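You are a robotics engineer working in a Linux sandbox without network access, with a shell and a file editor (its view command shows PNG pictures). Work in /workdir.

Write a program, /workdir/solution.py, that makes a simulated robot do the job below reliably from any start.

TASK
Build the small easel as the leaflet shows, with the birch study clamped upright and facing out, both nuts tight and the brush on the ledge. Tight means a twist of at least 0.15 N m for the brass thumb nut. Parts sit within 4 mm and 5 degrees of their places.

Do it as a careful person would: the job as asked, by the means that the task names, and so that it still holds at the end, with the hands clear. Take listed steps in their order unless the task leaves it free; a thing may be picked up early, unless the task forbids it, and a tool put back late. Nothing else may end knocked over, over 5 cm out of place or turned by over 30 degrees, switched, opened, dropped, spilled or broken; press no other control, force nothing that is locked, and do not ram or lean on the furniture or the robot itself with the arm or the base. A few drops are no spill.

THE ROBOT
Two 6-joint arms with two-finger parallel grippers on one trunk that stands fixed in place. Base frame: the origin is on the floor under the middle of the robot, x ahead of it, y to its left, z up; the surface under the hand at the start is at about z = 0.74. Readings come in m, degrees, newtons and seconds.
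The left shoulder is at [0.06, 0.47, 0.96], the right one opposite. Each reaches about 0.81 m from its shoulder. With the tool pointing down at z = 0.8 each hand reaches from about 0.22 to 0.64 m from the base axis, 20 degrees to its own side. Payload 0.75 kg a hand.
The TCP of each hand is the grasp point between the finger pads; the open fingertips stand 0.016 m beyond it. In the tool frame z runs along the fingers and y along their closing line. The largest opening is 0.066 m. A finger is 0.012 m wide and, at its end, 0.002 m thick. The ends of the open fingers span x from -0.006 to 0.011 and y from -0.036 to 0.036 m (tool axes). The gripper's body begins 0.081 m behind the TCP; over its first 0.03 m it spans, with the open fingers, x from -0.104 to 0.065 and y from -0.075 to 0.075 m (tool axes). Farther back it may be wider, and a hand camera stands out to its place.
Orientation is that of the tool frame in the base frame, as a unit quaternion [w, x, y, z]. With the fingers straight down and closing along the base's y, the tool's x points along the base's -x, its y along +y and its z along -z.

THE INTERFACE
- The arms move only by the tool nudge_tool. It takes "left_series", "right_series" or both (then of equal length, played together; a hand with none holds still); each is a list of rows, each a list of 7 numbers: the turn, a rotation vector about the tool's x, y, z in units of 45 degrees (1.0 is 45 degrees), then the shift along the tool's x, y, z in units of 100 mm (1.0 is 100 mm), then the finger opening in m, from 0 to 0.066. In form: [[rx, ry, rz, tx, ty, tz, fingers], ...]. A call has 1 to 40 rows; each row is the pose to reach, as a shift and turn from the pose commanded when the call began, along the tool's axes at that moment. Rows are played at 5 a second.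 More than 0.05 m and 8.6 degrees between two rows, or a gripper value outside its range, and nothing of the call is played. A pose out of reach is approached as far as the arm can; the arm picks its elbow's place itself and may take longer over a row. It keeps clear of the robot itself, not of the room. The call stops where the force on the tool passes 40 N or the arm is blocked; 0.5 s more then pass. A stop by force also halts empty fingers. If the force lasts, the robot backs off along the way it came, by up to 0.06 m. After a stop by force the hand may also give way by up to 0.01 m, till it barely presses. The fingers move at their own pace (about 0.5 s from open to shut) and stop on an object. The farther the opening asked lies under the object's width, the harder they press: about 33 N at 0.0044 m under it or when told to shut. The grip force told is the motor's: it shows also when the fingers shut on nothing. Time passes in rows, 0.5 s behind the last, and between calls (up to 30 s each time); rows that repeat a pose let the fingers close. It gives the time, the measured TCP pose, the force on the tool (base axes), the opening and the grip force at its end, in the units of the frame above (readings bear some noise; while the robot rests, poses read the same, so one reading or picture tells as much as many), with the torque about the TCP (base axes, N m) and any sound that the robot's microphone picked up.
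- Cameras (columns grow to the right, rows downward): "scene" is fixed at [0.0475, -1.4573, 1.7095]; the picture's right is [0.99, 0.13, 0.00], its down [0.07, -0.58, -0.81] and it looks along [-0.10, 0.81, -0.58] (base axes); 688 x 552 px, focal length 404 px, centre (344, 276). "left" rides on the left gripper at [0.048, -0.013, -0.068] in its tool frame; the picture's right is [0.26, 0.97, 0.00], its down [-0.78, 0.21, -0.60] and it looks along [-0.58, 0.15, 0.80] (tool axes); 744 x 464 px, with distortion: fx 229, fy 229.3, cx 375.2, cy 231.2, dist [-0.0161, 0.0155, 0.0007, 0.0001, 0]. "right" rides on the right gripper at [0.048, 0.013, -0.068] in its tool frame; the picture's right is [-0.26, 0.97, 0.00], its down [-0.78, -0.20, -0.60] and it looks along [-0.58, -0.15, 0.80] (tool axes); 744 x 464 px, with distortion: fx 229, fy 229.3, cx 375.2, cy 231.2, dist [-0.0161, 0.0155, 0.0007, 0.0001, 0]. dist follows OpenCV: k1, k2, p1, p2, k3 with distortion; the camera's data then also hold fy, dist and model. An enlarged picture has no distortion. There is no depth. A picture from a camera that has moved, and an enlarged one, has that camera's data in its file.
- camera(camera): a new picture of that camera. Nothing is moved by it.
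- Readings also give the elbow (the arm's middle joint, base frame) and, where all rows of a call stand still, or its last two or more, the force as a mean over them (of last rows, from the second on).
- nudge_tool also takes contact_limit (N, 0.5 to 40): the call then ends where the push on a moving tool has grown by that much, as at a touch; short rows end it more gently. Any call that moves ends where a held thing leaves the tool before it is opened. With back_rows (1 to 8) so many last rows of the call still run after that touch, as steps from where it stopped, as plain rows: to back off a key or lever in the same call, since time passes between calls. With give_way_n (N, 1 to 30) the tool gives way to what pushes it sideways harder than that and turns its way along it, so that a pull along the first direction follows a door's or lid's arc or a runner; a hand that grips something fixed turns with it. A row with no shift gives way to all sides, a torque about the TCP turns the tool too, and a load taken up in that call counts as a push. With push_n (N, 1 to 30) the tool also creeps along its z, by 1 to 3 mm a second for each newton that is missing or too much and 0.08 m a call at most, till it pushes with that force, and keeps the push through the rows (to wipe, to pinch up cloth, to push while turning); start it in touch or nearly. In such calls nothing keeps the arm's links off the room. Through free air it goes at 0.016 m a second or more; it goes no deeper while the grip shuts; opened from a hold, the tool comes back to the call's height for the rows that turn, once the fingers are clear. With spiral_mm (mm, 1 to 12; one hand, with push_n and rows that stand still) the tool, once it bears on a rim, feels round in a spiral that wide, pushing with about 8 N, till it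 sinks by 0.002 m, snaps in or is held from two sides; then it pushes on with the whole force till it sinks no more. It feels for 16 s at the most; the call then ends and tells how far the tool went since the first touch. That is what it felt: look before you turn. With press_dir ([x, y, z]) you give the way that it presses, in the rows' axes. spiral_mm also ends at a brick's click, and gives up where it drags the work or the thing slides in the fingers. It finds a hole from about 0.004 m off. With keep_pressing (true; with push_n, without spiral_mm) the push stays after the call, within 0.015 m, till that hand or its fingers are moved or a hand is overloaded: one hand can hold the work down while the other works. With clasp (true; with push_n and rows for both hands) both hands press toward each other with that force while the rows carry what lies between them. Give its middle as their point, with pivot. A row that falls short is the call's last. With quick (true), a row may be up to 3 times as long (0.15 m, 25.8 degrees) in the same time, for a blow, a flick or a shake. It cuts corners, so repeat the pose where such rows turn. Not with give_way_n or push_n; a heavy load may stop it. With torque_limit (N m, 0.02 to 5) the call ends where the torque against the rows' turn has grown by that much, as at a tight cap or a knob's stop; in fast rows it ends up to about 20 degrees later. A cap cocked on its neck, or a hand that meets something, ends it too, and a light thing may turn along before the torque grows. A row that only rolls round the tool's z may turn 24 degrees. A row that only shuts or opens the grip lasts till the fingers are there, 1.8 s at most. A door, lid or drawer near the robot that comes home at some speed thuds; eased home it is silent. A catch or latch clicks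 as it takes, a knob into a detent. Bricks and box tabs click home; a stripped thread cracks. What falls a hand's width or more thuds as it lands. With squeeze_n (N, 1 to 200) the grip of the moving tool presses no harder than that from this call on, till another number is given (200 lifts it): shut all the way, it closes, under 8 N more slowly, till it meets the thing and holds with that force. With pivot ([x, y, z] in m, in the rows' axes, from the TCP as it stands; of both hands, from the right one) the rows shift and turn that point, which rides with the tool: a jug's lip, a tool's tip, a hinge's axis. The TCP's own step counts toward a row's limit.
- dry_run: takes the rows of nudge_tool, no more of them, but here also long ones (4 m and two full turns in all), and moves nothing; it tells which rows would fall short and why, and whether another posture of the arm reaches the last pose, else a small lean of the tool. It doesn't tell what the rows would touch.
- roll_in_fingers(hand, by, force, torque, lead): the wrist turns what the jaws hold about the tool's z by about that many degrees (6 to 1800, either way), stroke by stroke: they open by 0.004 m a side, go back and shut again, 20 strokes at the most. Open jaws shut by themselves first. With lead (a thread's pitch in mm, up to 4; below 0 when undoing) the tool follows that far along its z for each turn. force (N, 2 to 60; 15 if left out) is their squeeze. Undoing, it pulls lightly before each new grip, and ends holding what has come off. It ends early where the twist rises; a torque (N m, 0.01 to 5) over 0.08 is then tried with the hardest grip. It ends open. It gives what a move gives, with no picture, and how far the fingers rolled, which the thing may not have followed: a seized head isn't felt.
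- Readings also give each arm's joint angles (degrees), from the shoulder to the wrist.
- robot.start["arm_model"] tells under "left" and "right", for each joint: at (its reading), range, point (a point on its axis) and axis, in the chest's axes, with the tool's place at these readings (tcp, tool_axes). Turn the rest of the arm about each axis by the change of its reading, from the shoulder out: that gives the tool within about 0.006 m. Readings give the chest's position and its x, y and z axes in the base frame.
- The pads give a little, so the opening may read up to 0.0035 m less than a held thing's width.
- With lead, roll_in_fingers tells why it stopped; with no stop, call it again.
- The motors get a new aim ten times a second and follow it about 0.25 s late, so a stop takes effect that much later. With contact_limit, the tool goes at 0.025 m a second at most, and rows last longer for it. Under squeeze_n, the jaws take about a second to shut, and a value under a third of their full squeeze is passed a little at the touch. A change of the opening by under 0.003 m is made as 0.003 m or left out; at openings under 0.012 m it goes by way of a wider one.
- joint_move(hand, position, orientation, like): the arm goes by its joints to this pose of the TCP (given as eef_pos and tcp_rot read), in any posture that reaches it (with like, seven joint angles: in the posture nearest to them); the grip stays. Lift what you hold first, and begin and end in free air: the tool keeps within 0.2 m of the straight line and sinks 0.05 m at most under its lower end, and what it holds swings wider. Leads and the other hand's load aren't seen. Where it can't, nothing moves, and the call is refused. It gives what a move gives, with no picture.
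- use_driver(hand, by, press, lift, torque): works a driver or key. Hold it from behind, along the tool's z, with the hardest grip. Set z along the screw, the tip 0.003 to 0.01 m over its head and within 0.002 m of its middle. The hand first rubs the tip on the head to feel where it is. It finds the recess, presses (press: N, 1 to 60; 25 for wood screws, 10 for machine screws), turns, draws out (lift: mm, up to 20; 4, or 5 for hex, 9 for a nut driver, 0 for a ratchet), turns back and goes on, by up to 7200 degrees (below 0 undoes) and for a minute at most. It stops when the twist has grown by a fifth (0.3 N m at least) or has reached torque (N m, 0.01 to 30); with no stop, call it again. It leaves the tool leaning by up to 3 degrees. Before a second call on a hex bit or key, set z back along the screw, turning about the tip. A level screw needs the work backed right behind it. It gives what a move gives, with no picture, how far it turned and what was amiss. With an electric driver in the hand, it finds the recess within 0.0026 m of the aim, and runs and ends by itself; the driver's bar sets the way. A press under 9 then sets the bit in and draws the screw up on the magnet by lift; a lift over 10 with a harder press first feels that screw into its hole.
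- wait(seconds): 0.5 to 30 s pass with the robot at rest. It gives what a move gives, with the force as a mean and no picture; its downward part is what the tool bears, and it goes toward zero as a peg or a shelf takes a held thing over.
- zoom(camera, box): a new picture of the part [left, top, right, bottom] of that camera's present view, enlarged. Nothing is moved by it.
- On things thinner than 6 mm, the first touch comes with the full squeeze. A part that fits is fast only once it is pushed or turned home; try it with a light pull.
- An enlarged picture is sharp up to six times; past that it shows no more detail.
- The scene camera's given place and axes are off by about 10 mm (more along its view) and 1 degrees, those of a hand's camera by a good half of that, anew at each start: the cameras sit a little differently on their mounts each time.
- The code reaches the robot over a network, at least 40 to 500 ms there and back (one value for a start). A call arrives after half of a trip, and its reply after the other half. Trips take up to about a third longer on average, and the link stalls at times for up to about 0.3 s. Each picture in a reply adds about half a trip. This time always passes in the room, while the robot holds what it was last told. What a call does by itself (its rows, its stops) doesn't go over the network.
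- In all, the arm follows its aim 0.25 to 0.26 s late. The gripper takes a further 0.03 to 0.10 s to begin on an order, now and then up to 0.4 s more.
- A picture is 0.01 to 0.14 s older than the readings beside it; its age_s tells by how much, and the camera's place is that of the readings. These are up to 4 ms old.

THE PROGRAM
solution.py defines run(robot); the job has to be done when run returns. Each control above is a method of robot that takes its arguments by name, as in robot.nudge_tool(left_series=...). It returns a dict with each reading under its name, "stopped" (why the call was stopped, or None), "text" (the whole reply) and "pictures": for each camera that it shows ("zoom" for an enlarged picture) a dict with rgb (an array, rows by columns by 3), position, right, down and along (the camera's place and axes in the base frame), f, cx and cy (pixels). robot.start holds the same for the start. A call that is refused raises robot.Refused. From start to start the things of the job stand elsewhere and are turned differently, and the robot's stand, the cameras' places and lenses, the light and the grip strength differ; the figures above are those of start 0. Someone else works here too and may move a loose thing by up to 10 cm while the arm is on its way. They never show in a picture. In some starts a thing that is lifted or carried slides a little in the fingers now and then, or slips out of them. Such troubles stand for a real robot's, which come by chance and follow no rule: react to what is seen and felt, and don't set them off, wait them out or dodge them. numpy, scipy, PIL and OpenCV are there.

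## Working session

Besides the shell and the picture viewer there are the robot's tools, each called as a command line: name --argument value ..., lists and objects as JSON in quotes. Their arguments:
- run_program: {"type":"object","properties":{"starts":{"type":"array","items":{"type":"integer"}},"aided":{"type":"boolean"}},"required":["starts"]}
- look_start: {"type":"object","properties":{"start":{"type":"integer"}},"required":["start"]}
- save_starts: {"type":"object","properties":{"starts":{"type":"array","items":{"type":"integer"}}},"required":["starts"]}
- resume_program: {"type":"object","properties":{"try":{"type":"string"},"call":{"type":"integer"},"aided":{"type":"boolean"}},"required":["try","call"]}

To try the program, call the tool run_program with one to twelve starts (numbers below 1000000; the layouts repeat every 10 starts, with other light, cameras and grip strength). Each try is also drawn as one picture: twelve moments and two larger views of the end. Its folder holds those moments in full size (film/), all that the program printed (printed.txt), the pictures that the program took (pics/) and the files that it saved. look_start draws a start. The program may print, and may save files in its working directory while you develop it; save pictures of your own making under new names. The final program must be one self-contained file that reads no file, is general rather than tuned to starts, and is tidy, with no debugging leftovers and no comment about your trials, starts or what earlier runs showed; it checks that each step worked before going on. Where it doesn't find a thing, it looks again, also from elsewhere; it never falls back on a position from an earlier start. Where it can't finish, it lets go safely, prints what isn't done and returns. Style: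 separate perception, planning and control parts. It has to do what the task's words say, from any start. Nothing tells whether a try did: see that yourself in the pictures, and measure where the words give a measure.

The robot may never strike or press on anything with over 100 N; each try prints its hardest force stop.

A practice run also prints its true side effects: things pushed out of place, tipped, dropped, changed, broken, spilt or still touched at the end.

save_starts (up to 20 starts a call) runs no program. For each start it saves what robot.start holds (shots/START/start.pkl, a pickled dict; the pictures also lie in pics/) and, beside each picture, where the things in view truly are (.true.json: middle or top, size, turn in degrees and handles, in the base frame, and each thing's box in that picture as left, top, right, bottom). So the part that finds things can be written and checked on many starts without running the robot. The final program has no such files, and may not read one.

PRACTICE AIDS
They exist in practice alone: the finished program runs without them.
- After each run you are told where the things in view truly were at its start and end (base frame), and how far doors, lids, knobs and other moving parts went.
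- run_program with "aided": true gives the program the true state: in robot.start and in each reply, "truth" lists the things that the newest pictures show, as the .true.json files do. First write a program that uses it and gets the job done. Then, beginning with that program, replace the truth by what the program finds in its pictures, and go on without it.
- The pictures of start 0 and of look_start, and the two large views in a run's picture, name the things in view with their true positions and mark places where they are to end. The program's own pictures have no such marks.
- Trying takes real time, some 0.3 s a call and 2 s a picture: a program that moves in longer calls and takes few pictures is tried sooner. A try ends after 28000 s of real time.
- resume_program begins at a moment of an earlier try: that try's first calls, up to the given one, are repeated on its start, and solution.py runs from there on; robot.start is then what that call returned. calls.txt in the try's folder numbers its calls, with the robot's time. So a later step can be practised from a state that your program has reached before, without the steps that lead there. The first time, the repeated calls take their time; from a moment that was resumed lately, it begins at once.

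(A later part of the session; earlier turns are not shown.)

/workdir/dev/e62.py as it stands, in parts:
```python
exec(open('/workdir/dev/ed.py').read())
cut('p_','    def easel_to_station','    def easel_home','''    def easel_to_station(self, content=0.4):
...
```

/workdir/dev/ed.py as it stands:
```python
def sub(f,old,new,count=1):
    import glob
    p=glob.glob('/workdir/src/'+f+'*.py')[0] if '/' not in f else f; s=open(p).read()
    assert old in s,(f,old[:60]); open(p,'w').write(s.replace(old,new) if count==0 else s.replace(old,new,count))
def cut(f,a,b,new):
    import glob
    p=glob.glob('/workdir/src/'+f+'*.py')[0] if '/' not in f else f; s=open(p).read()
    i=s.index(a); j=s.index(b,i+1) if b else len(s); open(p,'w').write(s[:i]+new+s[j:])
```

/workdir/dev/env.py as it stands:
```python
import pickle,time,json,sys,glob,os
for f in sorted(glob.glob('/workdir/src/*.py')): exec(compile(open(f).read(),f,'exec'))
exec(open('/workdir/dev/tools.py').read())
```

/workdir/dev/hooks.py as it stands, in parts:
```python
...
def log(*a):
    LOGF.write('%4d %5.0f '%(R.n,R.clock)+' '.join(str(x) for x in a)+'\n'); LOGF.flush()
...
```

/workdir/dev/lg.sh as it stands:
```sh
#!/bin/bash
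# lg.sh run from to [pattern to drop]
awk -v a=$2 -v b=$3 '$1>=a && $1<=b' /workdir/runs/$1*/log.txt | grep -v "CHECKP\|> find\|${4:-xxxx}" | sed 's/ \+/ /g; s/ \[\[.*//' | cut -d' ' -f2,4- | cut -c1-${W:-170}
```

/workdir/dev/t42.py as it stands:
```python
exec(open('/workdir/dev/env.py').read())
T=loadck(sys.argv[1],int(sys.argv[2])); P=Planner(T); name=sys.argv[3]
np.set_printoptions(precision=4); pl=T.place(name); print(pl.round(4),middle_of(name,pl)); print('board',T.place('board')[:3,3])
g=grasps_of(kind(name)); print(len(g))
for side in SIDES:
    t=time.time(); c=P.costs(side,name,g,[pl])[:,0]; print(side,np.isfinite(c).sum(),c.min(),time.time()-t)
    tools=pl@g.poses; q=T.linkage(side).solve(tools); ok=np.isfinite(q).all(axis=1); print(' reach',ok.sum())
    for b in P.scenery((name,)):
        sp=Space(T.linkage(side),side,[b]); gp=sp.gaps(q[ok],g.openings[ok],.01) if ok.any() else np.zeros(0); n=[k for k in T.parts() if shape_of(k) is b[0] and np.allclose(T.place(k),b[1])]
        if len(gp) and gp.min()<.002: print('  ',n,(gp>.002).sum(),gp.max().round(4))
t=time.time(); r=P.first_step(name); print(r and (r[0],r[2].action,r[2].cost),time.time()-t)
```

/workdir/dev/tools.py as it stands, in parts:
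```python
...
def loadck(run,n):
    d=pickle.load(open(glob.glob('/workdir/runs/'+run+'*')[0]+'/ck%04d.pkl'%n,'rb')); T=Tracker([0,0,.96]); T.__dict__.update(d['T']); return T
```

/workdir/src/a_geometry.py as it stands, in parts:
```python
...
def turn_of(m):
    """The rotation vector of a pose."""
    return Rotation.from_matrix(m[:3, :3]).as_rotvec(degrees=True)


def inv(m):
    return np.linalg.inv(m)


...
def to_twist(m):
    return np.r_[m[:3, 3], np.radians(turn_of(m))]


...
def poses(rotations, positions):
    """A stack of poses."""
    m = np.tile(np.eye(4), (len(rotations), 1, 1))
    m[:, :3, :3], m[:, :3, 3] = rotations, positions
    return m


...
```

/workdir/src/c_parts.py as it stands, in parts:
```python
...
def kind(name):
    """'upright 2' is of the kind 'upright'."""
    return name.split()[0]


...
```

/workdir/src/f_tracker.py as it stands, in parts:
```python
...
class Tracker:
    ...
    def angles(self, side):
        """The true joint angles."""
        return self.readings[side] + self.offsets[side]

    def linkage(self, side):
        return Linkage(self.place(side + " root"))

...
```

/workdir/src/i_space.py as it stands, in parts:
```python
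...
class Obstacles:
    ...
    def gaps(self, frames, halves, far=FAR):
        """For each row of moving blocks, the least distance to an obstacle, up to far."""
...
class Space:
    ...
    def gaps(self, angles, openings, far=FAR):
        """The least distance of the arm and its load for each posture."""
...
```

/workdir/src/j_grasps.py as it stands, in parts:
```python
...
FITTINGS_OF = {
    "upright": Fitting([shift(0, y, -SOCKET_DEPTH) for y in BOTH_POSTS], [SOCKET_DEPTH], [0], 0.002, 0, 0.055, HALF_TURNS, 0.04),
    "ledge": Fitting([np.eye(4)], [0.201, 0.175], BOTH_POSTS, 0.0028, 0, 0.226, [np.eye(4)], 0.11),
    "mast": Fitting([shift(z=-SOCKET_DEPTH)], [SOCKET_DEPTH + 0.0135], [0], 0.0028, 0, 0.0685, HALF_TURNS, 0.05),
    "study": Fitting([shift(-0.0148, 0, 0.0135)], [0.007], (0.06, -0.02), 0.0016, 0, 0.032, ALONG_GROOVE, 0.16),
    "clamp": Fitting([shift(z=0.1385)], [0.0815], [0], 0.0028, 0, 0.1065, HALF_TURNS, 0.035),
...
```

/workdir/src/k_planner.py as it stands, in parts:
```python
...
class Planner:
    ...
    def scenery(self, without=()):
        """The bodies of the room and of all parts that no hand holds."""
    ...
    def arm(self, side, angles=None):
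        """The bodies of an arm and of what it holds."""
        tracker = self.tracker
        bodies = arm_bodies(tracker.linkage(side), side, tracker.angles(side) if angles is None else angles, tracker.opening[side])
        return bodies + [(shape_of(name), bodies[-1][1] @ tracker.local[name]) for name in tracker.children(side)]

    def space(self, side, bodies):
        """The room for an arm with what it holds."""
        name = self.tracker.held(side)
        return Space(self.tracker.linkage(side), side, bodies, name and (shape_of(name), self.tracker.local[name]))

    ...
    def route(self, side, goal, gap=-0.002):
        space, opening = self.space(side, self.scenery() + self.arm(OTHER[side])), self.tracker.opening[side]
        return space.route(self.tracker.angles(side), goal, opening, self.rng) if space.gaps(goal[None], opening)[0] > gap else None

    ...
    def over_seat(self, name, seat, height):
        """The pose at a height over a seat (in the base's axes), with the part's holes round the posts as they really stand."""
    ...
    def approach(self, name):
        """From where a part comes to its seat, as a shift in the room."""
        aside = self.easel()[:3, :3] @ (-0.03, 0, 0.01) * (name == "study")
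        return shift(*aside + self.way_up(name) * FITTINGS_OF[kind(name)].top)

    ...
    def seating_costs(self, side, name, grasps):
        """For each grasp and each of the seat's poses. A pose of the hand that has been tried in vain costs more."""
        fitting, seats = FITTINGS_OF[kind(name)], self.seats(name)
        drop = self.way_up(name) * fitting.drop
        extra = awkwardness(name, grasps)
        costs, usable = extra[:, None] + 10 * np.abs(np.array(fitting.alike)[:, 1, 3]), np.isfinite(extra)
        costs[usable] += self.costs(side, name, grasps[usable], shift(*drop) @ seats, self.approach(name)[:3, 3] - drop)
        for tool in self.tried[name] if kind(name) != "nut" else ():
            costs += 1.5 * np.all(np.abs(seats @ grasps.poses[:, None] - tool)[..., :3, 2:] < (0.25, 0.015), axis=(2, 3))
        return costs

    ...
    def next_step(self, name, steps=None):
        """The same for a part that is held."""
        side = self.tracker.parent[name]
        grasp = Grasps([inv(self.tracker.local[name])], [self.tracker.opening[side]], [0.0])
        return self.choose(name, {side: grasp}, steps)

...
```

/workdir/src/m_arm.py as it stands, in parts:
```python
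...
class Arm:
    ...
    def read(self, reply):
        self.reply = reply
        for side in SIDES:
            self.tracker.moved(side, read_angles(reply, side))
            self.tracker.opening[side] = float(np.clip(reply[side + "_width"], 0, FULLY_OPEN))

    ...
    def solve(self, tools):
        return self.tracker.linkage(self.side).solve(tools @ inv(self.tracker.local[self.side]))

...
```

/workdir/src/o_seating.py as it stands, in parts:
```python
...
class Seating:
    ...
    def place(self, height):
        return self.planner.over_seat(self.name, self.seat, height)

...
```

```bash
cd /workdir && W=170 dev/lg.sh 033_start61 300 410 "grip\| = \|watch\|park" | grep -v " see " | head -75
```

```text
300 STEP 6
300 PLAN mast [left,pinch[ 0. 0. 125.] z[ 1. 0. -0.3] y[0. 1. 0.],seat 0.4] [-71. 58. 48. 69. 66. -97.]
300 > reach_for left mast pinch[ 0. 0. 125.] z[ 1. 0. -0.3] y[0. 1. 0.]
302 move left 150mm err [-0.4 -0.8 0.1] 0.3deg F [ 2.8 -2.9 -1.1] w 31.0
304 move left 30mm err [-0. 0.5 0.5] 0.1deg F [-3.5 1.8 1.6] w 31.0
306 move left 21mm err [-0.6 1.2 0.3] 0.2deg F [-2.3 2.4 1.1] w 31.0
308 move left 55mm err [-1. -0.3 -0.7] 0.4deg F [-0.5 0.1 -3.4] w 16.9
309 PLAN mast [left,pinch[ 0.2 -0.1 125.1] z[ 1. -0. -0.3] y[ 0. 1. -0.],seat 0.1] [-70. 58. 48. 67. 65. -96.]
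310 move right 327mm err [1.3 0.3 0.9] 0.3deg F [2.7 0.9 1.5] w 66.0
312 move left 311mm err [ 0.8 -0.8 1.8] 0.3deg F [-2.5 5.1 0. ] w 16.9
313 move right 253mm err [ 0.6 -0. 1. ] 0.1deg F [ 1. -0.4 2.5] w 66.0
315 * mast offs [ 2.4 -3.1 69.4] turn [-1.1 0.5 -0.4] doubt 0.83 pinch [ -2. 0.1 126. ] z [ 55.1 0.2 -15.7]
315 > line_up 0.0485
316 move left 21mm err [ 1.1 1. -1.6] 0.4deg F [ 1. -2.9 0.3] w 16.9
317 move left 2mm err [ 0.5 0.2 -0.5] 0.4deg F [-2.5 8.1 -0.4] w 16.9
318 move left 1mm err [0.7 0.9 0.3] 0.3deg F [ 0.2 -1.6 -1.7] w 16.9
319 move left 1mm err [0.5 0.3 0.5] 0.3deg F [ 2.9 -6. -0.9] w 16.9
321 * mast offs [ 0.4 0.7 49.2] turn [ 0.3 0.1 -0.1] doubt 0.62 pinch [ -2.1 0.2 125.8] z [ 55.2 0.2 -15.5]
321 > lower 0.0355
322 move left 14mm contact err [ 1.9 -0.9 3.6] 0.4deg F [ 0.9 -0.8 1.3] w 16.9
324 * mast offs [ 1.4 -1.3 39.5] turn [-0.2 -0.1 -0.5] doubt 0.76 pinch [ -2.1 0.2 125.9] z [ 55.2 0.4 -15.4]
324 > lower 0.0355
325 move left 4mm contact err [ 1.2 -0.2 2.9] 0.5deg F [-2. 4.9 0.2] w 16.9
327 * mast offs [ 0.7 -1. 38.3] turn [-0.4 -0. -0.1] doubt 0.79 pinch [ -2.1 0.2 126. ] z [ 55.2 0.3 -15.4]
328 move left 17mm contact err [ 0.8 0.6 -0.9] 0.3deg F [-0.8 -0.7 -3.2] w 16.9
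329 move right 86mm err [-0.6 -0.3 0.6] 0.3deg F [-4. -0.3 2. ] w 66.0
331 * mast offs [ 1.1 0.1 57.7] turn [-0.2 0. 0.1] doubt 0.62 pinch [ -2.2 0.2 125.4] z [ 55.2 0.1 -15.3]
331 > line_up 0.0485
332 move left 9mm err [-0. -0.6 1.3] 0.2deg F [-1. 0. 1.] w 16.9
333 move left 1mm err [-0.1 0. -0.6] 0.2deg F [ 3.9 -9.9 -1. ] w 16.9
335 * mast offs [ 0.8 0.3 48.6] turn [ 0.1 -0.2 -0.1] doubt 0.52 pinch [ -2.1 0.2 125.2] z [ 55.2 -0. -15.4]
335 > lower 0.0355
336 move left 13mm contact err [ 1.6 -0.5 4.4] 0.9deg F [-2.8 7.1 3.1] w 16.9
338 * mast offs [ 1.4 -1. 40.2] turn [-0.2 -0.4 0. ] doubt 0.68 pinch [ -1.9 0.2 125.3] z [ 55.3 -0.2 -15. ]
338 > lower 0.0355
339 move left 5mm contact err [-0.3 -0.2 -4.9] 0.3deg F [ 1.6 -4.1 -0.1] w 16.9
341 * mast offs [ 0.7 0.1 30.3] turn [ 0.2 -0.1 0. ] doubt 0.65 pinch [ -2. 0.2 125.2] z [ 55.2 -0.2 -15.3]
341 > lower 0.0163
342 move left 14mm contact err [ 2.2 -1.1 10.5] 1.1deg F [-0.5 -1.3 5.8] w 16.9
344 * mast offs [ 1.2 -0.9 27.2] turn [ 0.1 -0.5 -0. ] doubt 0.67 pinch [ -1.9 0.2 125.2] z [ 55.4 -0.4 -14.8]
344 > lower 0.0163
345 move left 11mm contact err [ 0.9 -0.5 3.7] 0.5deg F [ 0.3 -0.9 1.7] w 16.9
347 * mast offs [-0. 0.2 20.2] turn [0.3 0.2 0. ] doubt 0.68 pinch [ -1.8 0.2 125.2] z [ 55.5 -0.6 -14.1]
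348 move left 35mm contact err [ 0.4 -0.2 -1.4] 0.3deg F [ 0.5 -0.3 -2.8] w 16.9
349 move right 90mm err [-0.6 0.3 -0.3] 0.2deg F [-5.3 -1.8 -0.8] w 66.0
351 * mast offs [ 0.9 -0.2 56.2] turn [-0. -0.1 0.3] doubt 0.67 pinch [ -2.2 0.2 126. ] z [ 55.5 -0.8 -14.1]
351 > line_up 0.0485
352 move left 8mm err [1.1 0.2 2.9] 0.5deg F [ 2.6 -6.1 -0.9] w 16.9
353 move left 3mm err [-0.5 1.2 -0.6] 0.1deg F [ 3.2 -8.9 -2.7] w 16.9
354 move left 1mm err [-0. 0.1 1.5] 0.3deg F [-2.4 9. -0.7] w 16.9
356 * mast offs [-0.5 0.1 49.9] turn [ 0.1 0. -0.3] doubt 0.55 pinch [ -2. 0.2 126.1] z [ 55.5 -0.9 -14.1]
356 > lower 0.0355
357 move left 14mm contact err [0.1 0.3 0.4] 0.2deg F [ 0.4 -0.5 1.5] w 16.9
359 * mast offs [ 0.2 0.2 36. ] turn [-0.1 -0.1 0. ] doubt 0.66 pinch [ -2. 0.2 126.1] z [ 55.5 -1. -14.1]
359 > lower 0.0163
360 move left 20mm contact err [ 1.7 -0.4 8.8] 1.0deg F [-1. 1.2 5.3] w 16.9
362 * mast offs [ 0.4 -0. 25.5] turn [ 0.1 -0.3 0. ] doubt 0.68 pinch [ -2. 0.1 126.1] z [ 55.7 -1.2 -13.4]
362 > lower 0.0163
363 move left 9mm contact err [ 1.2 -0.5 8.7] 0.7deg F [-0.9 0.7 4.6] w 16.9
365 * mast offs [ 0.3 0.1 25.2] turn [ 0.3 -0.3 0. ] doubt 0.69 pinch [ -2.1 0.1 126.1] z [ 55.8 -1.2 -13. ]
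366 move left 30mm contact err [0.3 0. 0.1] 0.2deg F [-0.1 -0.3 -2.7] w 16.9
367 move right 114mm err [-0.7 0.6 0.9] 0.4deg F [ 3.6 1.4 -0.3] w 66.0
369 * mast offs [ 2.4 -0.4 58.1] turn [-0.3 -0.7 0. ] doubt 0.88 pinch [ -2.4 0.1 126.1] z [ 55.7 -1.2 -13.6]
369 TROUBLE the mast does not go down
372 PLAN mast [left,pinch[ -2.4 0.1 126.1] z[ 1. -0. -0.2] y[ 0. 1. -0.],hand over 0.7] [ -76. 36. 82. 135. 46. -108.]
372 > hand_over left mast hand over 0.7
373 move left 169mm err [0.1 0.5 0.2] 0.3deg F [ 0. -1.1 2.2] w 16.7
374 > reach_for right mast pinch[ 0. 0. 165.] z[-0.7 0. -0.7] y[0. 1. 0.]
376 move right 201mm err [ 0.3 -0. -0.4] 0.1deg F [ 0.1 0.2 -2.2] w 31.0
378 move right 31mm err [-1. -0. 0.6] 0.2deg F [1.2 0. 1.6] w 31.0
380 move right 31mm err [-0.4 0.5 -1. ] 0.2deg F [-0.7 -0.3 1.2] w 31.0
382 move right 19mm err [-0. -1.1 0.5] 0.2deg F [0.8 0.2 2.1] w 31.0
383 > let_go left
386 move left 50mm contact err [ 0.2 -0.4 -1. ] 0.2deg F [ 2.3 -6.1 -2.2] w 29.9
387 PLAN mast [right,pinch[ 1.4 0.3 166.6] z[-0.7 0. -0.7] y[0. 1. 0.],seat 0.0] [ 55. 29. 78. -33. 56. -110.]
```

```bash
cd /workdir && W=170 dev/lg.sh 033_start68 300 430 "grip\| = \|\* drag\|move" | grep -v " see " | head -70; echo; W=170 dev/lg.sh 033_start65 132 152 "grip\| = " | grep -v " see " | head -30
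```

```text
302 > let_go right
306 PLAN clamp [right,pinch[0. 0. 9.] z[-0.8 0. -0.6] y[0. 1. 0.],seat 1.7] [ 56. 42. 57. -39. 61. -110.]
306 > reach_for right clamp pinch[0. 0. 9.] z[-0.8 0. -0.6] y[0. 1. 0.]
317 PLAN clamp [right,pinch[0.4 0.2 8.5] z[-0.8 0. -0.6] y[ 0. 1. -0.],seat 1.5] [ 56. 42. 57. -39. 61. -110.]
317 > park left
318 > park left
319 TROUBLE the right arm has no free way
321 PLAN clamp [right,pinch[0.4 0.2 8.5] z[-0.8 0. -0.6] y[ 0. 1. -0.],seat 3.0] [ 56. 42. 57. -39. 61. -110.]
321 > park left
322 TROUBLE the right arm has no free way
324 PLAN clamp [right,pinch[0.4 0.2 8.5] z[-0.8 0. -0.6] y[ 0. 1. -0.],lay 4.8] [ 53. 36. 120. -74. 56. -30.]
324 > lay right clamp lay 4.8
330 > let_go right
334 PLAN clamp [right,pinch[0. 0. 9.] z[-0.8 0. -0.6] y[0. 1. 0.],seat 4.6] [ 56. 41. 58. -39. 61. -110.]
334 > reach_for right clamp pinch[0. 0. 9.] z[-0.8 0. -0.6] y[0. 1. 0.]
343 PLAN clamp [right,pinch[0. 0.1 8.4] z[-0.8 -0. -0.6] y[-0. 1. -0.],seat 4.4] [ 56. 41. 58. -39. 61. -110.]
343 > park left
344 TROUBLE the right arm has no free way
346 PLAN clamp [right,pinch[0. 0.1 8.4] z[-0.8 -0. -0.6] y[-0. 1. -0.],seat 6.0] [ 56. 41. 58. -39. 61. -110.]
346 > park left
347 TROUBLE the right arm has no free way
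349 PLAN clamp [right,pinch[0. 0.1 8.4] z[-0.8 -0. -0.6] y[-0. 1. -0.],lay 7.8] [ 50. 34. 125. -83. 52. -26.]
349 > lay right clamp lay 7.8
354 > let_go right
358 PLAN clamp [right,pinch[0. 0. 9.] z[-0.3 0. -1. ] y[ 0. -1. -0.],hand over 4.1] [ 71. 16. 91. -82. 47. -39.]
358 > reach_for right clamp pinch[0. 0. 9.] z[-0.3 0. -1. ] y[ 0. -1. -0.]
368 PLAN clamp [right,pinch[ 1.2 -0.1 8.8] z[-0.3 0. -1. ] y[-0. -1. -0.],hand over 4.2] [ 65. 22. 63. -25. 46. 74.]
368 > hand_over right clamp hand over 4.2
370 > reach_for left clamp pinch[0. 0. 9.] z[ 0. 1. -0.1] y[1. 0. 0.]
379 > let_go right
383 PLAN clamp [left,pinch[-0.1 0.9 9.3] z[-0. 1. -0.1] y[1. 0. 0.],seat 2.5] [ -31. 48. 72. -100. 60. -70.]
384 > watch right [ 0.5 -0. 1. ] [clamp,mast]
387 * clamp offs [ -3.1 0.1 109.6] turn [0. 0.5 0.6] doubt 0.51 pinch [-0.1 1. 9.2] z [ 0.4 56.8 -7.7]
387 > line_up 0.0865
390 * clamp offs [ 0. 0.2 87.3] turn [0.2 0.1 0.1] doubt 0.40 pinch [-0.1 1. 9.3] z [ 0.3 56.8 -7.6]
390 > lower 0.0735
393 * clamp offs [ 0.3 -0.3 74.4] turn [ 0.5 -0.2 -0.5] doubt 0.54 pinch [-0.2 1. 9.3] z [-0.3 56.8 -7.6]
393 > lower 0.0480
396 * clamp offs [ 0.4 -0.7 46.5] turn [0.1 0.1 0.4] doubt 0.41 pinch [-0.2 1. 9.3] z [ 0.1 56.8 -7.5]
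396 > lower 0.0225
399 * clamp offs [ 0.4 -0.4 21.9] turn [ 0.2 -0. -0.1] doubt 0.40 pinch [-0.2 1. 9.3] z [ 0. 56.8 -7.4]
399 > lower -0.0030
402 * clamp offs [0.4 0.1 1.4] turn [0.6 0.1 0.2] doubt 0.42 pinch [-0.2 1. 9.1] z [ 0. 56.8 -7.4]
402 > let_go left
407 STEP 11
407 PLAN rail [left,pinch[ 0. 25. 7.5] z[ 0. -0. -1.] y[-1. -0. 0.],hand over 1.2] [-42. 29. 69. -81. 40. 12.]
407 > reach_for left rail pinch[ 0. 25. 7.5] z[ 0. -0. -1.] y[-1. -0. 0.]
418 PLAN rail [left,pinch[ 0.1 25.4 6.6] z[-0. 0. -1.] y[-1. 0. 0.],hand over 0.7] [-43. 26. 62. -66. 47. -22.]
418 > hand_over left rail hand over 0.7
418 > park right
421 > reach_for right rail pinch[ 0. -25. 7.5] z[ 0. 1. -0.] y[-1. -0. -0.]
422 TROUBLE the right arm has no free way
424 PLAN rail [left,pinch[ 0. 25.2 6.9] z[-0. -0. -1.] y[-1. 0. 0.],hand over 0.9] [ -58. 20. 63. -7. 64. -146.]
424 > hand_over left rail hand over 0.9
426 > reach_for right rail pinch[ 0. -25. 7.5] z[ 0. 0.9 -0.3] y[-1. -0. -0.]

132 STEP 5
132 PLAN ledge [right,pinch[-13.8 0. 7.5] z[ 0. -0. -1.] y[1. 0. 0.],hand over 2.3] [ 51. 5. 107. 25. 40. 130.]
132 > reach_for right ledge pinch[-13.8 0. 7.5] z[ 0. -0. -1.] y[1. 0. 0.]
133 move right 198mm err [0.3 0.3 0.3] 0.1deg F [-0.7 0.3 1. ] w 30.0
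136 move right 30mm err [ 0.8 -0.2 1.7] 0.2deg F [1.3 0.9 1.9] w 66.0
138 move right 22mm err [ 0.8 -0.2 0.8] 0.2deg F [0.8 0.3 0.9] w 66.0
140 move right 55mm err [-1.2 0.6 -0.7] 0.2deg F [ 0. -0.2 -4. ] w 57.4
141 PLAN ledge [right,pinch[-14. -0.9 8.3] z[ 0. 0. -1.] y[1. 0. 0.],hand over 2.1] [ 42. 8. 108. 67. 39. 42.]
141 > hand_over right ledge hand over 2.1
142 move right 340mm err [-0.7 0.5 -0.4] 0.2deg F [-2.1 -2. -1.2] w 57.4
143 > reach_for left ledge pinch[-13.8 35. 7.5] z[ 0. -0.9 -0.4] y[1. 0. 0.]
143 TROUBLE the left arm has no free way
145 PLAN ledge [right,pinch[-14.1 -0.7 8.3] z[ 0. 0. -1.] y[1. 0. 0.],hand over 2.1] [42. 19. 85. 81. 35. 12.]
145 > hand_over right ledge hand over 2.1
146 move right 145mm err [-0.5 -0.1 0.2] 0.5deg F [-4. -3.8 -1.4] w 57.4
147 > reach_for left ledge pinch[-13.8 35. 7.5] z[ 0. -0.9 -0.4] y[1. 0. 0.]
148 move left 354mm err [-0.3 -0.1 1.8] 0.1deg F [ 0.2 -1.4 -0.7] w 30.0
151 move left 32mm err [-0.6 -0.4 0.2] 0.2deg F [ 0. -1.2 1.7] w 66.0
```

```bash
cd /workdir && ls runs/033_start68/ck03[01]* runs/033_start68/ck04[12]* runs/033_start65/ck014*; cat > dev/t56.py <<'E'
exec(open('/workdir/dev/env.py').read())
np.set_printoptions(precision=1,suppress=True,linewidth=200)
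T=loadck('033_start68',321); P=Planner(T); name='clamp'
side,g,step=P.next_step(name); print(side,step.action,step.cost)
seat=inv(T.place('base'))@step.place
tool=P.approach(name)@P.over_seat(name,seat,0)@inv(T.local[name])
nominal=P.approach(name)@step.place@inv(T.local[name])
for t in (tool,nominal):
    print('tool',t[:3,3]*1e3, T.linkage(side).solve(t), T.linkage(side).solve(t@inv(T.local[side])))
print('local',to_twist(T.local[side])*U)
goal=T.linkage(side).solve(tool@inv(T.local[side]))
sp=P.space(side,P.scenery()+P.arm('left'))
if np.isfinite(goal).all():
    print('gaps',sp.gaps(np.array([T.angles(side),goal]),T.opening[side])*1e3,T.angles(side))
    for k in range(3):
        t=time.time(); r=P.route(side,goal); print(r is not None and (len(r[0]),r[1].min()),time.time()-t)
E
python dev/t56.py
```

```text
runs/033_start65/ck0141.pkl
runs/033_start65/ck0145.pkl
runs/033_start68/ck0306.pkl
runs/033_start68/ck0317.pkl
runs/033_start68/ck0418.pkl
runs/033_start68/ck0424.pkl
right seat 1.5369007634081528
tool [ 516.1  -18.5 1050.6] [nan nan nan nan nan nan] [nan nan nan nan nan nan]
tool [ 512.1  -18.5 1051.3] [  54.7   48.8   23.5  -33.3   81.8 -127.9] [  54.7   48.6   23.9  -33.3   81.5 -127.8]
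local [ 0.2 -0.1 -0.  -0.  -0.   0. ]
```

```bash
cd /workdir && python - <<'E'
exec(open('/workdir/dev/ed.py').read())
sub('k_','''        """For each grasp and each of the seat's poses. A pose of the hand that has been tried in vain costs more."""
        fitting, seats = FITTINGS_OF[kind(name)], self.seats(name)
''','''        """For each grasp and each of the seat's poses. A pose of the hand that has been tried in vain costs more."""
        fitting, seats = FITTINGS_OF[kind(name)], self.seats(name)
        seats = self.over_seat(name, inv(self.tracker.place("base")) @ seats[0], 0) @ inv(seats[0]) @ seats
''')
E
python dev/t56.py | head -3; W=170 dev/lg.sh 033_start68 948 975 "grip\| = \|\* drag\|move" | head -30; ls runs/033_start68/ck09[45]*; python dev/t42.py 033_start68 953 brush 2>&1 | tail -16
```

```text
right lay 3.301593103790641
tool [ 332.4 -165.9  876.7] [ 70.9  23.  112.2 -60.1  66.1 -49.7] [ 70.9  23.  112.2 -60.2  66.1 -49.7]
tool [ 399.  -209.3  876.7] [ 58.7  29.6  99.9 -53.4  75.  -50.7] [ 58.7  29.6  99.9 -53.4  75.  -50.6]
950 see 950 right base 0.79/131 study 0.97/450
951 see 951 left base 0.70/230 study 0.96/160
951 > visit study
951 > watch right [ 0.5 -0. 0.9] [study]
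953 see 953 right study 0.95/411
953 STEP 17
953 PLAN brush None None
953 > visit brush
953 > watch right [ 0.3 -0. 0.8] [brush]
955 see 955 right BAD-base 0.36/114 brush 0.98/95
955 TROUBLE there is no way to handle the brush
956 see 956 left base 0.70/276
956 PLAN brush [right,pinch[ 0. 0. -1.5] z[ 0. -0. -1.] y[-1. -0. 0.],seat 0.3] [ 58. 46. 67. -31. 54. -17.]
956 > reach_for right brush pinch[ 0. 0. -1.5] z[ 0. -0. -1.] y[-1. -0. 0.]
959 see 959 right BAD-base 0.51/85 brush 0.99/117
961 see 961 right BAD-base 0.38/73 brush 0.96/114
965 see 965 right BAD-base 0.55/97 brush 0.90/97
965 PLAN brush [right,pinch[-0. 0.8 -1.6] z[ 0. 0. -1.] y[-1. -0. -0.],seat 0.4] [ 57. 45. 69. -31. 51. -18.]
966 > watch left [ 0.4 -0. 0.8] [brush,ledge]
968 see 968 right ledge 0.77/312 brush 0.96/83
969 see 969 left base 0.78/146 ledge 0.73/337 BAD-brush 0.52/43/s0.21
969 * brush offs [-0.2 0.4 48.6 -0.2 0.5 50.2] turn [-0.5 -0.2 0.4] doubt 2.04 pinch [ 0. 0.3 -1.3] z [ 0. 2.6 -57.2]
969 > line_up 0.0290
974 see 974 right ledge 0.72/271 brush 0.95/84
975 see 975 left base 0.78/188 ledge 0.63/447 BAD-brush 0.57/60
975 * brush offs [ 0.8 -0.8 29.5 0.6 -0.8 29.4] turn [-0. -0.1 -0.1] doubt 1.93 pinch [-0. 0.3 -1.4] z [ 0. 2.6 -57.2]
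975 > watch left [ 0.4 -0. 0.8] [brush,ledge]
runs/033_start68/ck0953.pkl
runs/033_start68/ck0956.pkl
   ['board'] 0 0.0005
   ['ledge'] 52 0.01
   ['mast'] 64 0.01
   ['upright 1'] 63 0.01
   ['study'] 56 0.01
right 0 inf 0.006676673889160156
 reach 75
   [] 20 0.01
   ['base'] 50 0.01
   ['board'] 0 0.0005
   ['ledge'] 61 0.01
   ['mast'] 74 0.01
   ['upright 2'] 71 0.01
   ['clamp'] 73 0.01
   ['study'] 66 0.01
None 0.4647819995880127
```

```bash
cd /workdir && grep -n "^PINCH\|PINCH =" src/*.py; sed -n 75,112p src/c_*.py | cut -c1-180; cat > dev/t57.py <<'E'
exec(open('/workdir/dev/env.py').read())
np.set_printoptions(precision=1,suppress=True,linewidth=200)
for d in sorted(glob.glob('runs/033_start6*')):
    import re
    n=[int(l.split()[0]) for l in open(d+'/log.txt') if 'STEP 17' in l][0]
    T=loadck(d[5:],n); b=inv(T.place('board'))
    print(d[-2:],'brush',(b@T.place('brush'))[:3,3]*1e3,'base',(b@T.place('base'))[:3,3]*1e3,'board',T.place('board')[:3,3]*1e3,turn_of(T.place('board')))
E
python dev/t57.py
```

```text
src/c_parts.py:130:PINCH = np.array([0.003, 0, 0.014])
src/j_grasps.py:22:NUT_PINCH = PINCH * [0.5, 1, 1]
    """Adds the study's holder and the brush's rests, which stand on the board."""
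    for side in (1, -1):
        for x in ((7, 21), (-21, -7)):
            shape.box(x, span(8, 60 * side), (0, 28), frame=HOLDER, edges=False)
        shape.box(span(13), span(4.5, 28.5 * side), (0, 17), frame=RESTS, edges=False)
    return shape.done()


def board_shape():
    return with_fittings(Shape("board", 4).box(*(span(1000 * half) for half in BOARD_HALF), (-1000 * BOARD_THICKNESS, 0)))


FITTINGS = with_fittings(Shape("wood"))
SHAPES = {
    "board": board_shape(), "base": base_shape(), "ledge": ledge_shape(), "study": study_shape(),
    "upright": post_shape("wood", 205, 3.1, 1.8).rod([(205, 2.7), (230.5, 2.7)]).rim(circle(2.2, 8), 231, 1, hole=False, slack=0.3).done(),
    "mast": post_shape("dark wood", 250, 5, 3).done(), "clamp": clamp_shape(), "rail": rail_shape(), "nut": nut_shape(), "brush": brush_shape(),
}
FRAME, NUTS = ("upright 1", "upright 2", "ledge", "mast", "study", "clamp", "rail"), ("nut 1", "nut 2")
LOOSE_PARTS = ("study", "ledge", "mast", "upright 1", "upright 2", "rail", "clamp", "brush", "nut 1", "nut 2")
WAYS_TO_LIE = {
    "base": [np.eye(4)], "brush": [np.eye(4)], "rail": [np.eye(4), ry(90)], "nut": [np.eye(4), rx(180), rx(90)],
    "upright": [ry(90), ry(90) @ rz(90)], "mast": [ry(90), ry(90) @ rz(90)], "study": [np.eye(4), ry(90), ry(-90)],
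    "ledge": [np.eye(4), rx(180), ry(90), ry(-90)], "clamp": [np.eye(4), rx(180), rx(90), ry(90)],
}


def kind(name):
    """'upright 2' is of the kind 'upright'."""
    return name.split()[0]


def shape_of(name):
    return SHAPES[kind(name)]


def laid(name, rotation, x=0.0, y=0.0):
    """The pose of a part that lies on the board, turned so and with its middle at x, y."""
60 brush [-146.    -2.     5.3] base [17.5  0.8  0.4] board [ 494.6 -114.8  751. ] [-0.   0.   0.4]
61 brush [-145.3   -0.8   15.6] base [15.  -0.9  0. ] board [433.1 -73.9 751. ] [-0.  -0.  -0.2]
62 brush [-147.4   -1.5   10.6] base [14.1 -2.  -0. ] board [493.3 -61.5 751. ] [-0.   0.   0.7]
63 brush [-146.2   -1.2   11.4] base [12.8  0.1 -0.4] board [486.1   3.3 751. ] [ 0.  -0.   1.6]
64 brush [-145.8   -0.5   14. ] base [ -82.6 -225.2    0.4] board [486.7 -20.  751. ] [ 0.  -0.   0.1]
65 brush [-144.5    0.7   17.1] base [15.3 -1.4  0.1] board [ 439.1 -123.   751. ] [ 0.   0.  -0.2]
66 brush [-145.6   -0.6   14. ] base [15.2 -2.5 -0.1] board [545.2 -21.9 751. ] [-0.   0.  -0.1]
67 brush [-146.5   -2.    13.3] base [15.2 -0.5  0.2] board [437.1 -85.1 751. ] [ 0.  -0.  -1.2]
68 brush [-147.2   -4.9    4.1] base [17.5 -1.1 -0.2] board [484.  -17.9 751. ] [0.  0.  0.3]
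69 brush [-145.3   -0.4   14.4] base [16.6 -1.4 -0. ] board [448.7 -73.8 751. ] [ 0.   0.  -0.3]
```

```bash
cd /workdir; ls; wc -l src/*.py; cat src/h_*.py
```

```text
backup
dev
pics
runs
shots
solution.py
src
start0
   129 src/a_geometry.py
   133 src/b_shape.py
   184 src/c_parts.py
    82 src/d_linkage.py
   222 src/e_edges.py
   138 src/f_tracker.py
   108 src/g_finder.py
   225 src/h_eyes.py
   164 src/i_space.py
   133 src/j_grasps.py
   393 src/k_planner.py
   194 src/m_arm.py
   205 src/n_skills.py
   103 src/o_seating.py
    72 src/oa_dragging.py
   102 src/ob_screwing.py
   261 src/p_job.py
  2848 total
# ============================================================================
# PERCEPTION 4: looking through the hands' cameras
# ============================================================================

FAIR, GOOD, SUPPORTED = 0.55, 0.76, 0.16


class Eyes:
    """Takes pictures, and brings what they show into the tracker."""

    def __init__(self, robot, tracker):
        self.robot, self.tracker = robot, tracker
        self.lens = {side: Picture(robot.start["pictures"][side]) for side in SIDES}
        self.tint = {side: np.zeros(2) for side in SIDES}

    def picture(self, side, points=None):
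        """A picture that is enlarged on some points of the room, or the whole view."""
        lens = self.lens[side]
        middle, half = lens.size / 2, lens.size / 2
        if points is not None:
            seen = apply(inv(self.tracker.place(side + " camera")), np.reshape(points, (-1, 3)))
            pixels = np.clip(lens.project(seen), 0, lens.size)
            low, high = pixels.min(axis=0) - 8, pixels.max(axis=0) + 8
            half = half * np.clip(((high - low) / lens.size).max(), 1 / 6, 1)
            middle = np.clip((low + high) / 2, half, lens.size - half)
        reply = self.robot.zoom(camera=side, box=[int(round(v)) for v in np.r_[middle - half, middle + half]])
        return Picture(reply["pictures"]["zoom"], self.tint[side])

    def bodies(self, side, without=()):
        """All that can hide a part from a camera: shapes and their poses in the camera's axes."""
        tracker, bodies = self.tracker, []
        for name in tracker.parts():
            if name not in without:
                bodies.append((shape_of(name), tracker.place(name)))
        for arm in (side, OTHER[side]):
            bodies.append((finger_shadows(round(1000 * tracker.opening[arm])), tracker.place(arm)))
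        frames = tracker.linkage(OTHER[side]).frames(tracker.angles(OTHER[side]))
        bodies += [(HANDS[OTHER[side]], frames[6]), (LINKS[1], frames[1]), (LINKS[2], frames[2])]
        back = inv(tracker.place(side + " camera"))
        return [(shape, back @ place) for shape, place in bodies]

    def shadows(self, side, name):
        return [solid for shape, place in self.bodies(side, (name,)) for solid in shape.solids_at(place, 0.0003)]

    def calibrate(self, side):
        """Learns how the camera is mounted from the ends of its own fingers."""
        tracker, camera = self.tracker, side + " camera"
        tips = finger_tips(tracker.opening[side])
        picture = self.picture(side, apply(tracker.place(side), tips.corners * [1.5, 1.25, 1]))
        fit = fit_shape(picture, tips, *tracker.belief(camera, side))
        if fit and fit.quality > GOOD:
            tracker.take(camera, side, fit)
            return True
        return False

    def balance(self, side, picture):
        """Takes the board's colour as grey from now on."""
        grid = np.stack(np.meshgrid(*(np.linspace(-0.9, 0.9, 30) * half for half in BOARD_HALF), [0]), axis=-1).reshape(-1, 3)
        points = apply(self.tracker.belief(side + " camera", "board")[0], grid)
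        points = points[(points[:, 2] > 0.05) & picture.contains(picture.project(points), 2)]
        points = points[~hidden(points, self.shadows(side, "board"))]
        if len(points) > 100:
            self.tint[side] = picture.tint = picture.tint + np.median(picture.hues(picture.sample(picture.project(points)[None])[0]), axis=1)

    def fit(self, side, picture, name, slack, move=np.eye(4)):
        prior, covariance = self.tracker.belief(side + " camera", name)
        return fit_shape(picture, shape_of(name), prior @ move, covariance + slack, self.shadows(side, name))

    def slips(self, name):
        """Long ways that a held part may have slid along the fingers or swung round them, in its own axes."""
        pinch = inv(self.tracker.local[name]) @ shift(*PINCH)
        length = np.eye(3)[shape_of(name).size.argmax()]
        swings = [pinch @ ry(sign * angle) @ inv(pinch) for angle in (18, 36, 54, 72) for sign in (1, -1)]
        return swings + [shift(*sign * way * length) for way in (0.015, 0.03, 0.045) for sign in (1, -1)]

    def slacks(self, name):
        """How far a part may have got from where it was: left alone, after a touch, and after a slip or a push."""
        shape, tracker = shape_of(name), self.tracker
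        parent = tracker.parent[name]
        if parent in SIDES:
            carry = adjoint(inv(tracker.local[name]) @ shift(*PINCH))
            widths = (0.1, 0.1), ((1.2, 0.2, 1.2), (0.6, 2, 0.6)), ((5, 1, 5), (4, 9, 3))
            return [carry @ spread(*width) @ carry.T for width in widths]
        if parent == "base" and kind(name) in ("upright", "mast"):
            carry = adjoint(shift(z=0.02))
            return [carry @ spread(*width) @ carry.T for width in ((0.02, 0.02), (0.3, 0.3), ((0.3, 0.3, 3), 2))]
        if parent == "base":
            widths = (0.02, 0.02), (0.3, 0.3), (3, 3)
        elif name in ("base", "board"):
            widths = (0, 0), ((0.5, 0.5, 0), (0, 0, 0.2)), ((7, 7, 0), (0, 0, 4))
        else:
            widths = (0.02, 0.02), ((1.5, 1.5, 0.1), (0.1, 0.1, 1)), ((8, 8, 3), (5, 5, 8))
        return [shape.spread(*width, inv(tracker.place(name))) for width in widths]

    def measure(self, side, picture, name, touched=False):
        """Refines a part's pose, and tells whether the picture confirmed it. None where too little of the part is in view.
        A poor fit widens the search, but not on a mere glimpse of the base, whose edges are easily taken for those of the ledge."""
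        def worth(fit):
            return fit.quality - 0.35 * (touched and name != "base" and fit.support < SUPPORTED)

        slacks = self.slacks(name)
        best, used = self.fit(side, picture, name, slacks[touched]), slacks[touched]
        if best is None or best.count < 12:
            return None
        count, tries = best.count, []
        if worth(best) < (GOOD if touched else FAIR) and (name != "base" or count > 110):
            tries.append((np.eye(4), 0 if touched else FAIR + 0.1, False))
        if touched and self.tracker.parent[name] in SIDES:
            tries += [(move, GOOD, True) for move in self.slips(name)]
        for move, least, slipped in tries:
            if not slipped or worth(best) < FAIR + 0.05:
                wide = self.fit(side, picture, name, slacks[2], move)
                if wide and worth(wide) > max(worth(best) + 0.1, least) and wide.count > 0.6 * count:
                    best, used = wide, slacks[2] * (25 if slipped else 1)
        sound = worth(best) > FAIR
        if sound:
            self.tracker.loosen(name, used)
            self.tracker.take(side + " camera", name, best)
        return sound

    def look(self, side, names, points, touched=()):
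        """Measures the base and the named parts in a new picture of some points. Gives the parts that it showed."""
        picture = self.picture(side, points)
        names = [name for name in dict.fromkeys(["base", *names]) if self.tracker.knows(name)]
        return {name for name in names if self.measure(side, picture, name, name in touched)}

    def whole(self, name, grow=0.008):
        """Points of the room that enclose a part."""
        shape = shape_of(name)
        corners = shape.corners.reshape(-1, 3)
        return apply(self.tracker.place(name), corners + np.sign(corners - shape.centre) * grow)

    def rest(self, name):
        """Tells the tracker that a part lies flat, where it seems to and is well on the board."""
        tracker = self.tracker
        place = tracker.place(name)
        flat, middle = flat_near(name, place), middle_of(name, place)
        margin = min(0.03, shape_of(name).size.max() / 2)
        inside = name in ("base", "board") or np.all(np.abs(apply(inv(tracker.place("board")), middle)[:2]) < BOARD_HALF - margin)
        rise, tilt = middle[2] - middle_of(name, flat)[2], 12 if kind(name) == "nut" else 6
        if name != "brush" and inside and (name == "base" or apart(flat, place)[1] < tilt and -0.015 < rise < 0.005):
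            axes = pose(inv(flat), shape_of(name).centre)
            tracker.assume("room", name, flat, spread((200, 200, 0.25), (0.12, 0.12, 200)), axes)

    def shown(self, side, covered, points):
        """Which points (camera axes) are in the camera's whole view, and not at a covered pixel."""
        pixels = self.lens[side].project(points)
        inside = self.lens[side].contains(pixels, 12) & (points[..., 2] > 0.02)
        columns, rows = np.moveaxis(pixels * inside[..., None], -1, 0).astype(int)
        return inside & ~covered[rows, columns]

    def identify(self, side, name, guesses, least):
        """Enlarges the spot of some guesses (poses in the room) and enters the one that fits, if any does."""
        tracker, shape, camera = self.tracker, shape_of(name), side + " camera"
        reach = np.array(list(itertools.product((-0.014, 0.014), repeat=3)))
        picture = self.picture(side, apply(guesses[0], shape.corners).reshape(-1, 1, 3) + reach)
        back, others = inv(tracker.place(camera)), self.shadows(side, name)
        doubt = shape.spread(8 if name == "base" else 3.5, 3 if shape.size.max() > 0.1 else 8)
        enough = FAIR + (0.07 if kind(name) == "nut" else 0.17)

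        def best_of(places):
            fits = [fit_shape(picture, shape, back @ place, doubt, others) for place in places]
            whole = [fit for fit in fits if fit and fit.count > (least - 0.25) * len(Outline(picture, shape, fit.place))]
            return max(whole, key=lambda fit: fit.quality, default=None)

        fit = best_of(guesses)
        if kind(name) == "nut" and not (fit and fit.quality > enough):
            fit = best_of(guesses + leaning_nuts(guesses[0]))
        if not (fit and fit.quality > enough):
            return False
        tracker.add(name, "room", tracker.place(camera) @ fit.place, shape.spread(40, 10))
        tracker.take(camera, name, fit)
        self.rest(name)
        return True

    def search(self, side, picture, name, covered, thorough):
        """Looks for a part anywhere in the whole view: lying in its usual way or, if thorough, in any.
        Gives the poses at which it may lie but does not show well enough."""
        tracker, camera, hints = self.tracker, self.tracker.place(side + " camera"), []
        solids = [solid for part in tracker.parts() if part not in ("board", name) and tracker.parent[part] != name
                  for solid in shape_of(part).solids_at(tracker.belief(side + " camera", part)[0])]
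        if tracker.knows("board") and name not in STANDS:
            solids += FITTINGS.solids_at(tracker.belief(side + " camera", "board")[0])
        zone = zone_over(tracker.place("board"), 0.12 if thorough else 0.03) if tracker.knows("board") else zone_over(IN_FRONT, 0.1)
        explained = covered | silhouette(picture, solids)
        guesses = candidates(picture, camera, name, explained, 4 if thorough else 1, zone)
        if name in STANDS:
            guesses = [tracker.place("board") @ stand for stand in STANDS[name]] + (guesses if thorough or name != "study" else [])
        if name in tracker.lost:
            guesses = guesses[:8] + [tracker.lost[name]] + guesses[8:]
        least = 0.6 if name == "base" else 0.75 if thorough else 0.9
        for _ in range(4 if thorough else 3 if name in tracker.lost else 2):
            near = [np.linalg.norm(middle_of(name, guess)[:2] - middle_of(name, guesses[0])[:2]) < 0.04 for guess in guesses]
            if guesses and self.shown(side, covered, apply(inv(camera) @ guesses[0], shape_of(name).point)).mean() < least:
                hints.append(guesses[0])
            elif guesses and self.identify(side, name, list(itertools.compress(guesses, near))[:8], least):
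                return []
            guesses = [guess for guess, tried in zip(guesses, near) if not tried]
        return hints[:1]

    def covered(self, side, own=False):
        """The pixels of the whole view that the robot covers, or only the camera's own hand."""
        bodies = self.bodies(side, self.tracker.parts())[:1 if own else None]
        return silhouette(self.lens[side], [solid for shape, place in bodies for solid in shape.solids_at(place)])

    def survey(self, side, wanted, thorough=False):
        """Measures all known parts in the whole view and searches it for the wanted ones.
        Gives points of the room that deserve a better look."""
        tracker, picture, hints = self.tracker, self.picture(side), []
        covered = self.covered(side)[:picture.size[1], :picture.size[0]]
        if not tracker.knows("base"):
            hints = [apply(place, SHAPES["base"].point) for place in self.search(side, picture, "base", covered, False)]
        if not tracker.knows("base"):
            return hints
        if not tracker.knows("board"):
            tracker.add("board", "room", tracker.place("base") @ BOARD_FROM_BASE, spread((12, 12, 0.05), (0.02, 0.02, 2)))
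        self.balance(side, picture)
        for name in ["base", "board"] + [name for name in tracker.children("room") if name not in ("base", "board")]:
            self.measure(side, picture, name)
        for name in wanted:
            if not tracker.knows(name):
                hints += [apply(place, shape_of(name).point) for place in self.search(side, picture, name, covered, thorough)]
        return hints
```

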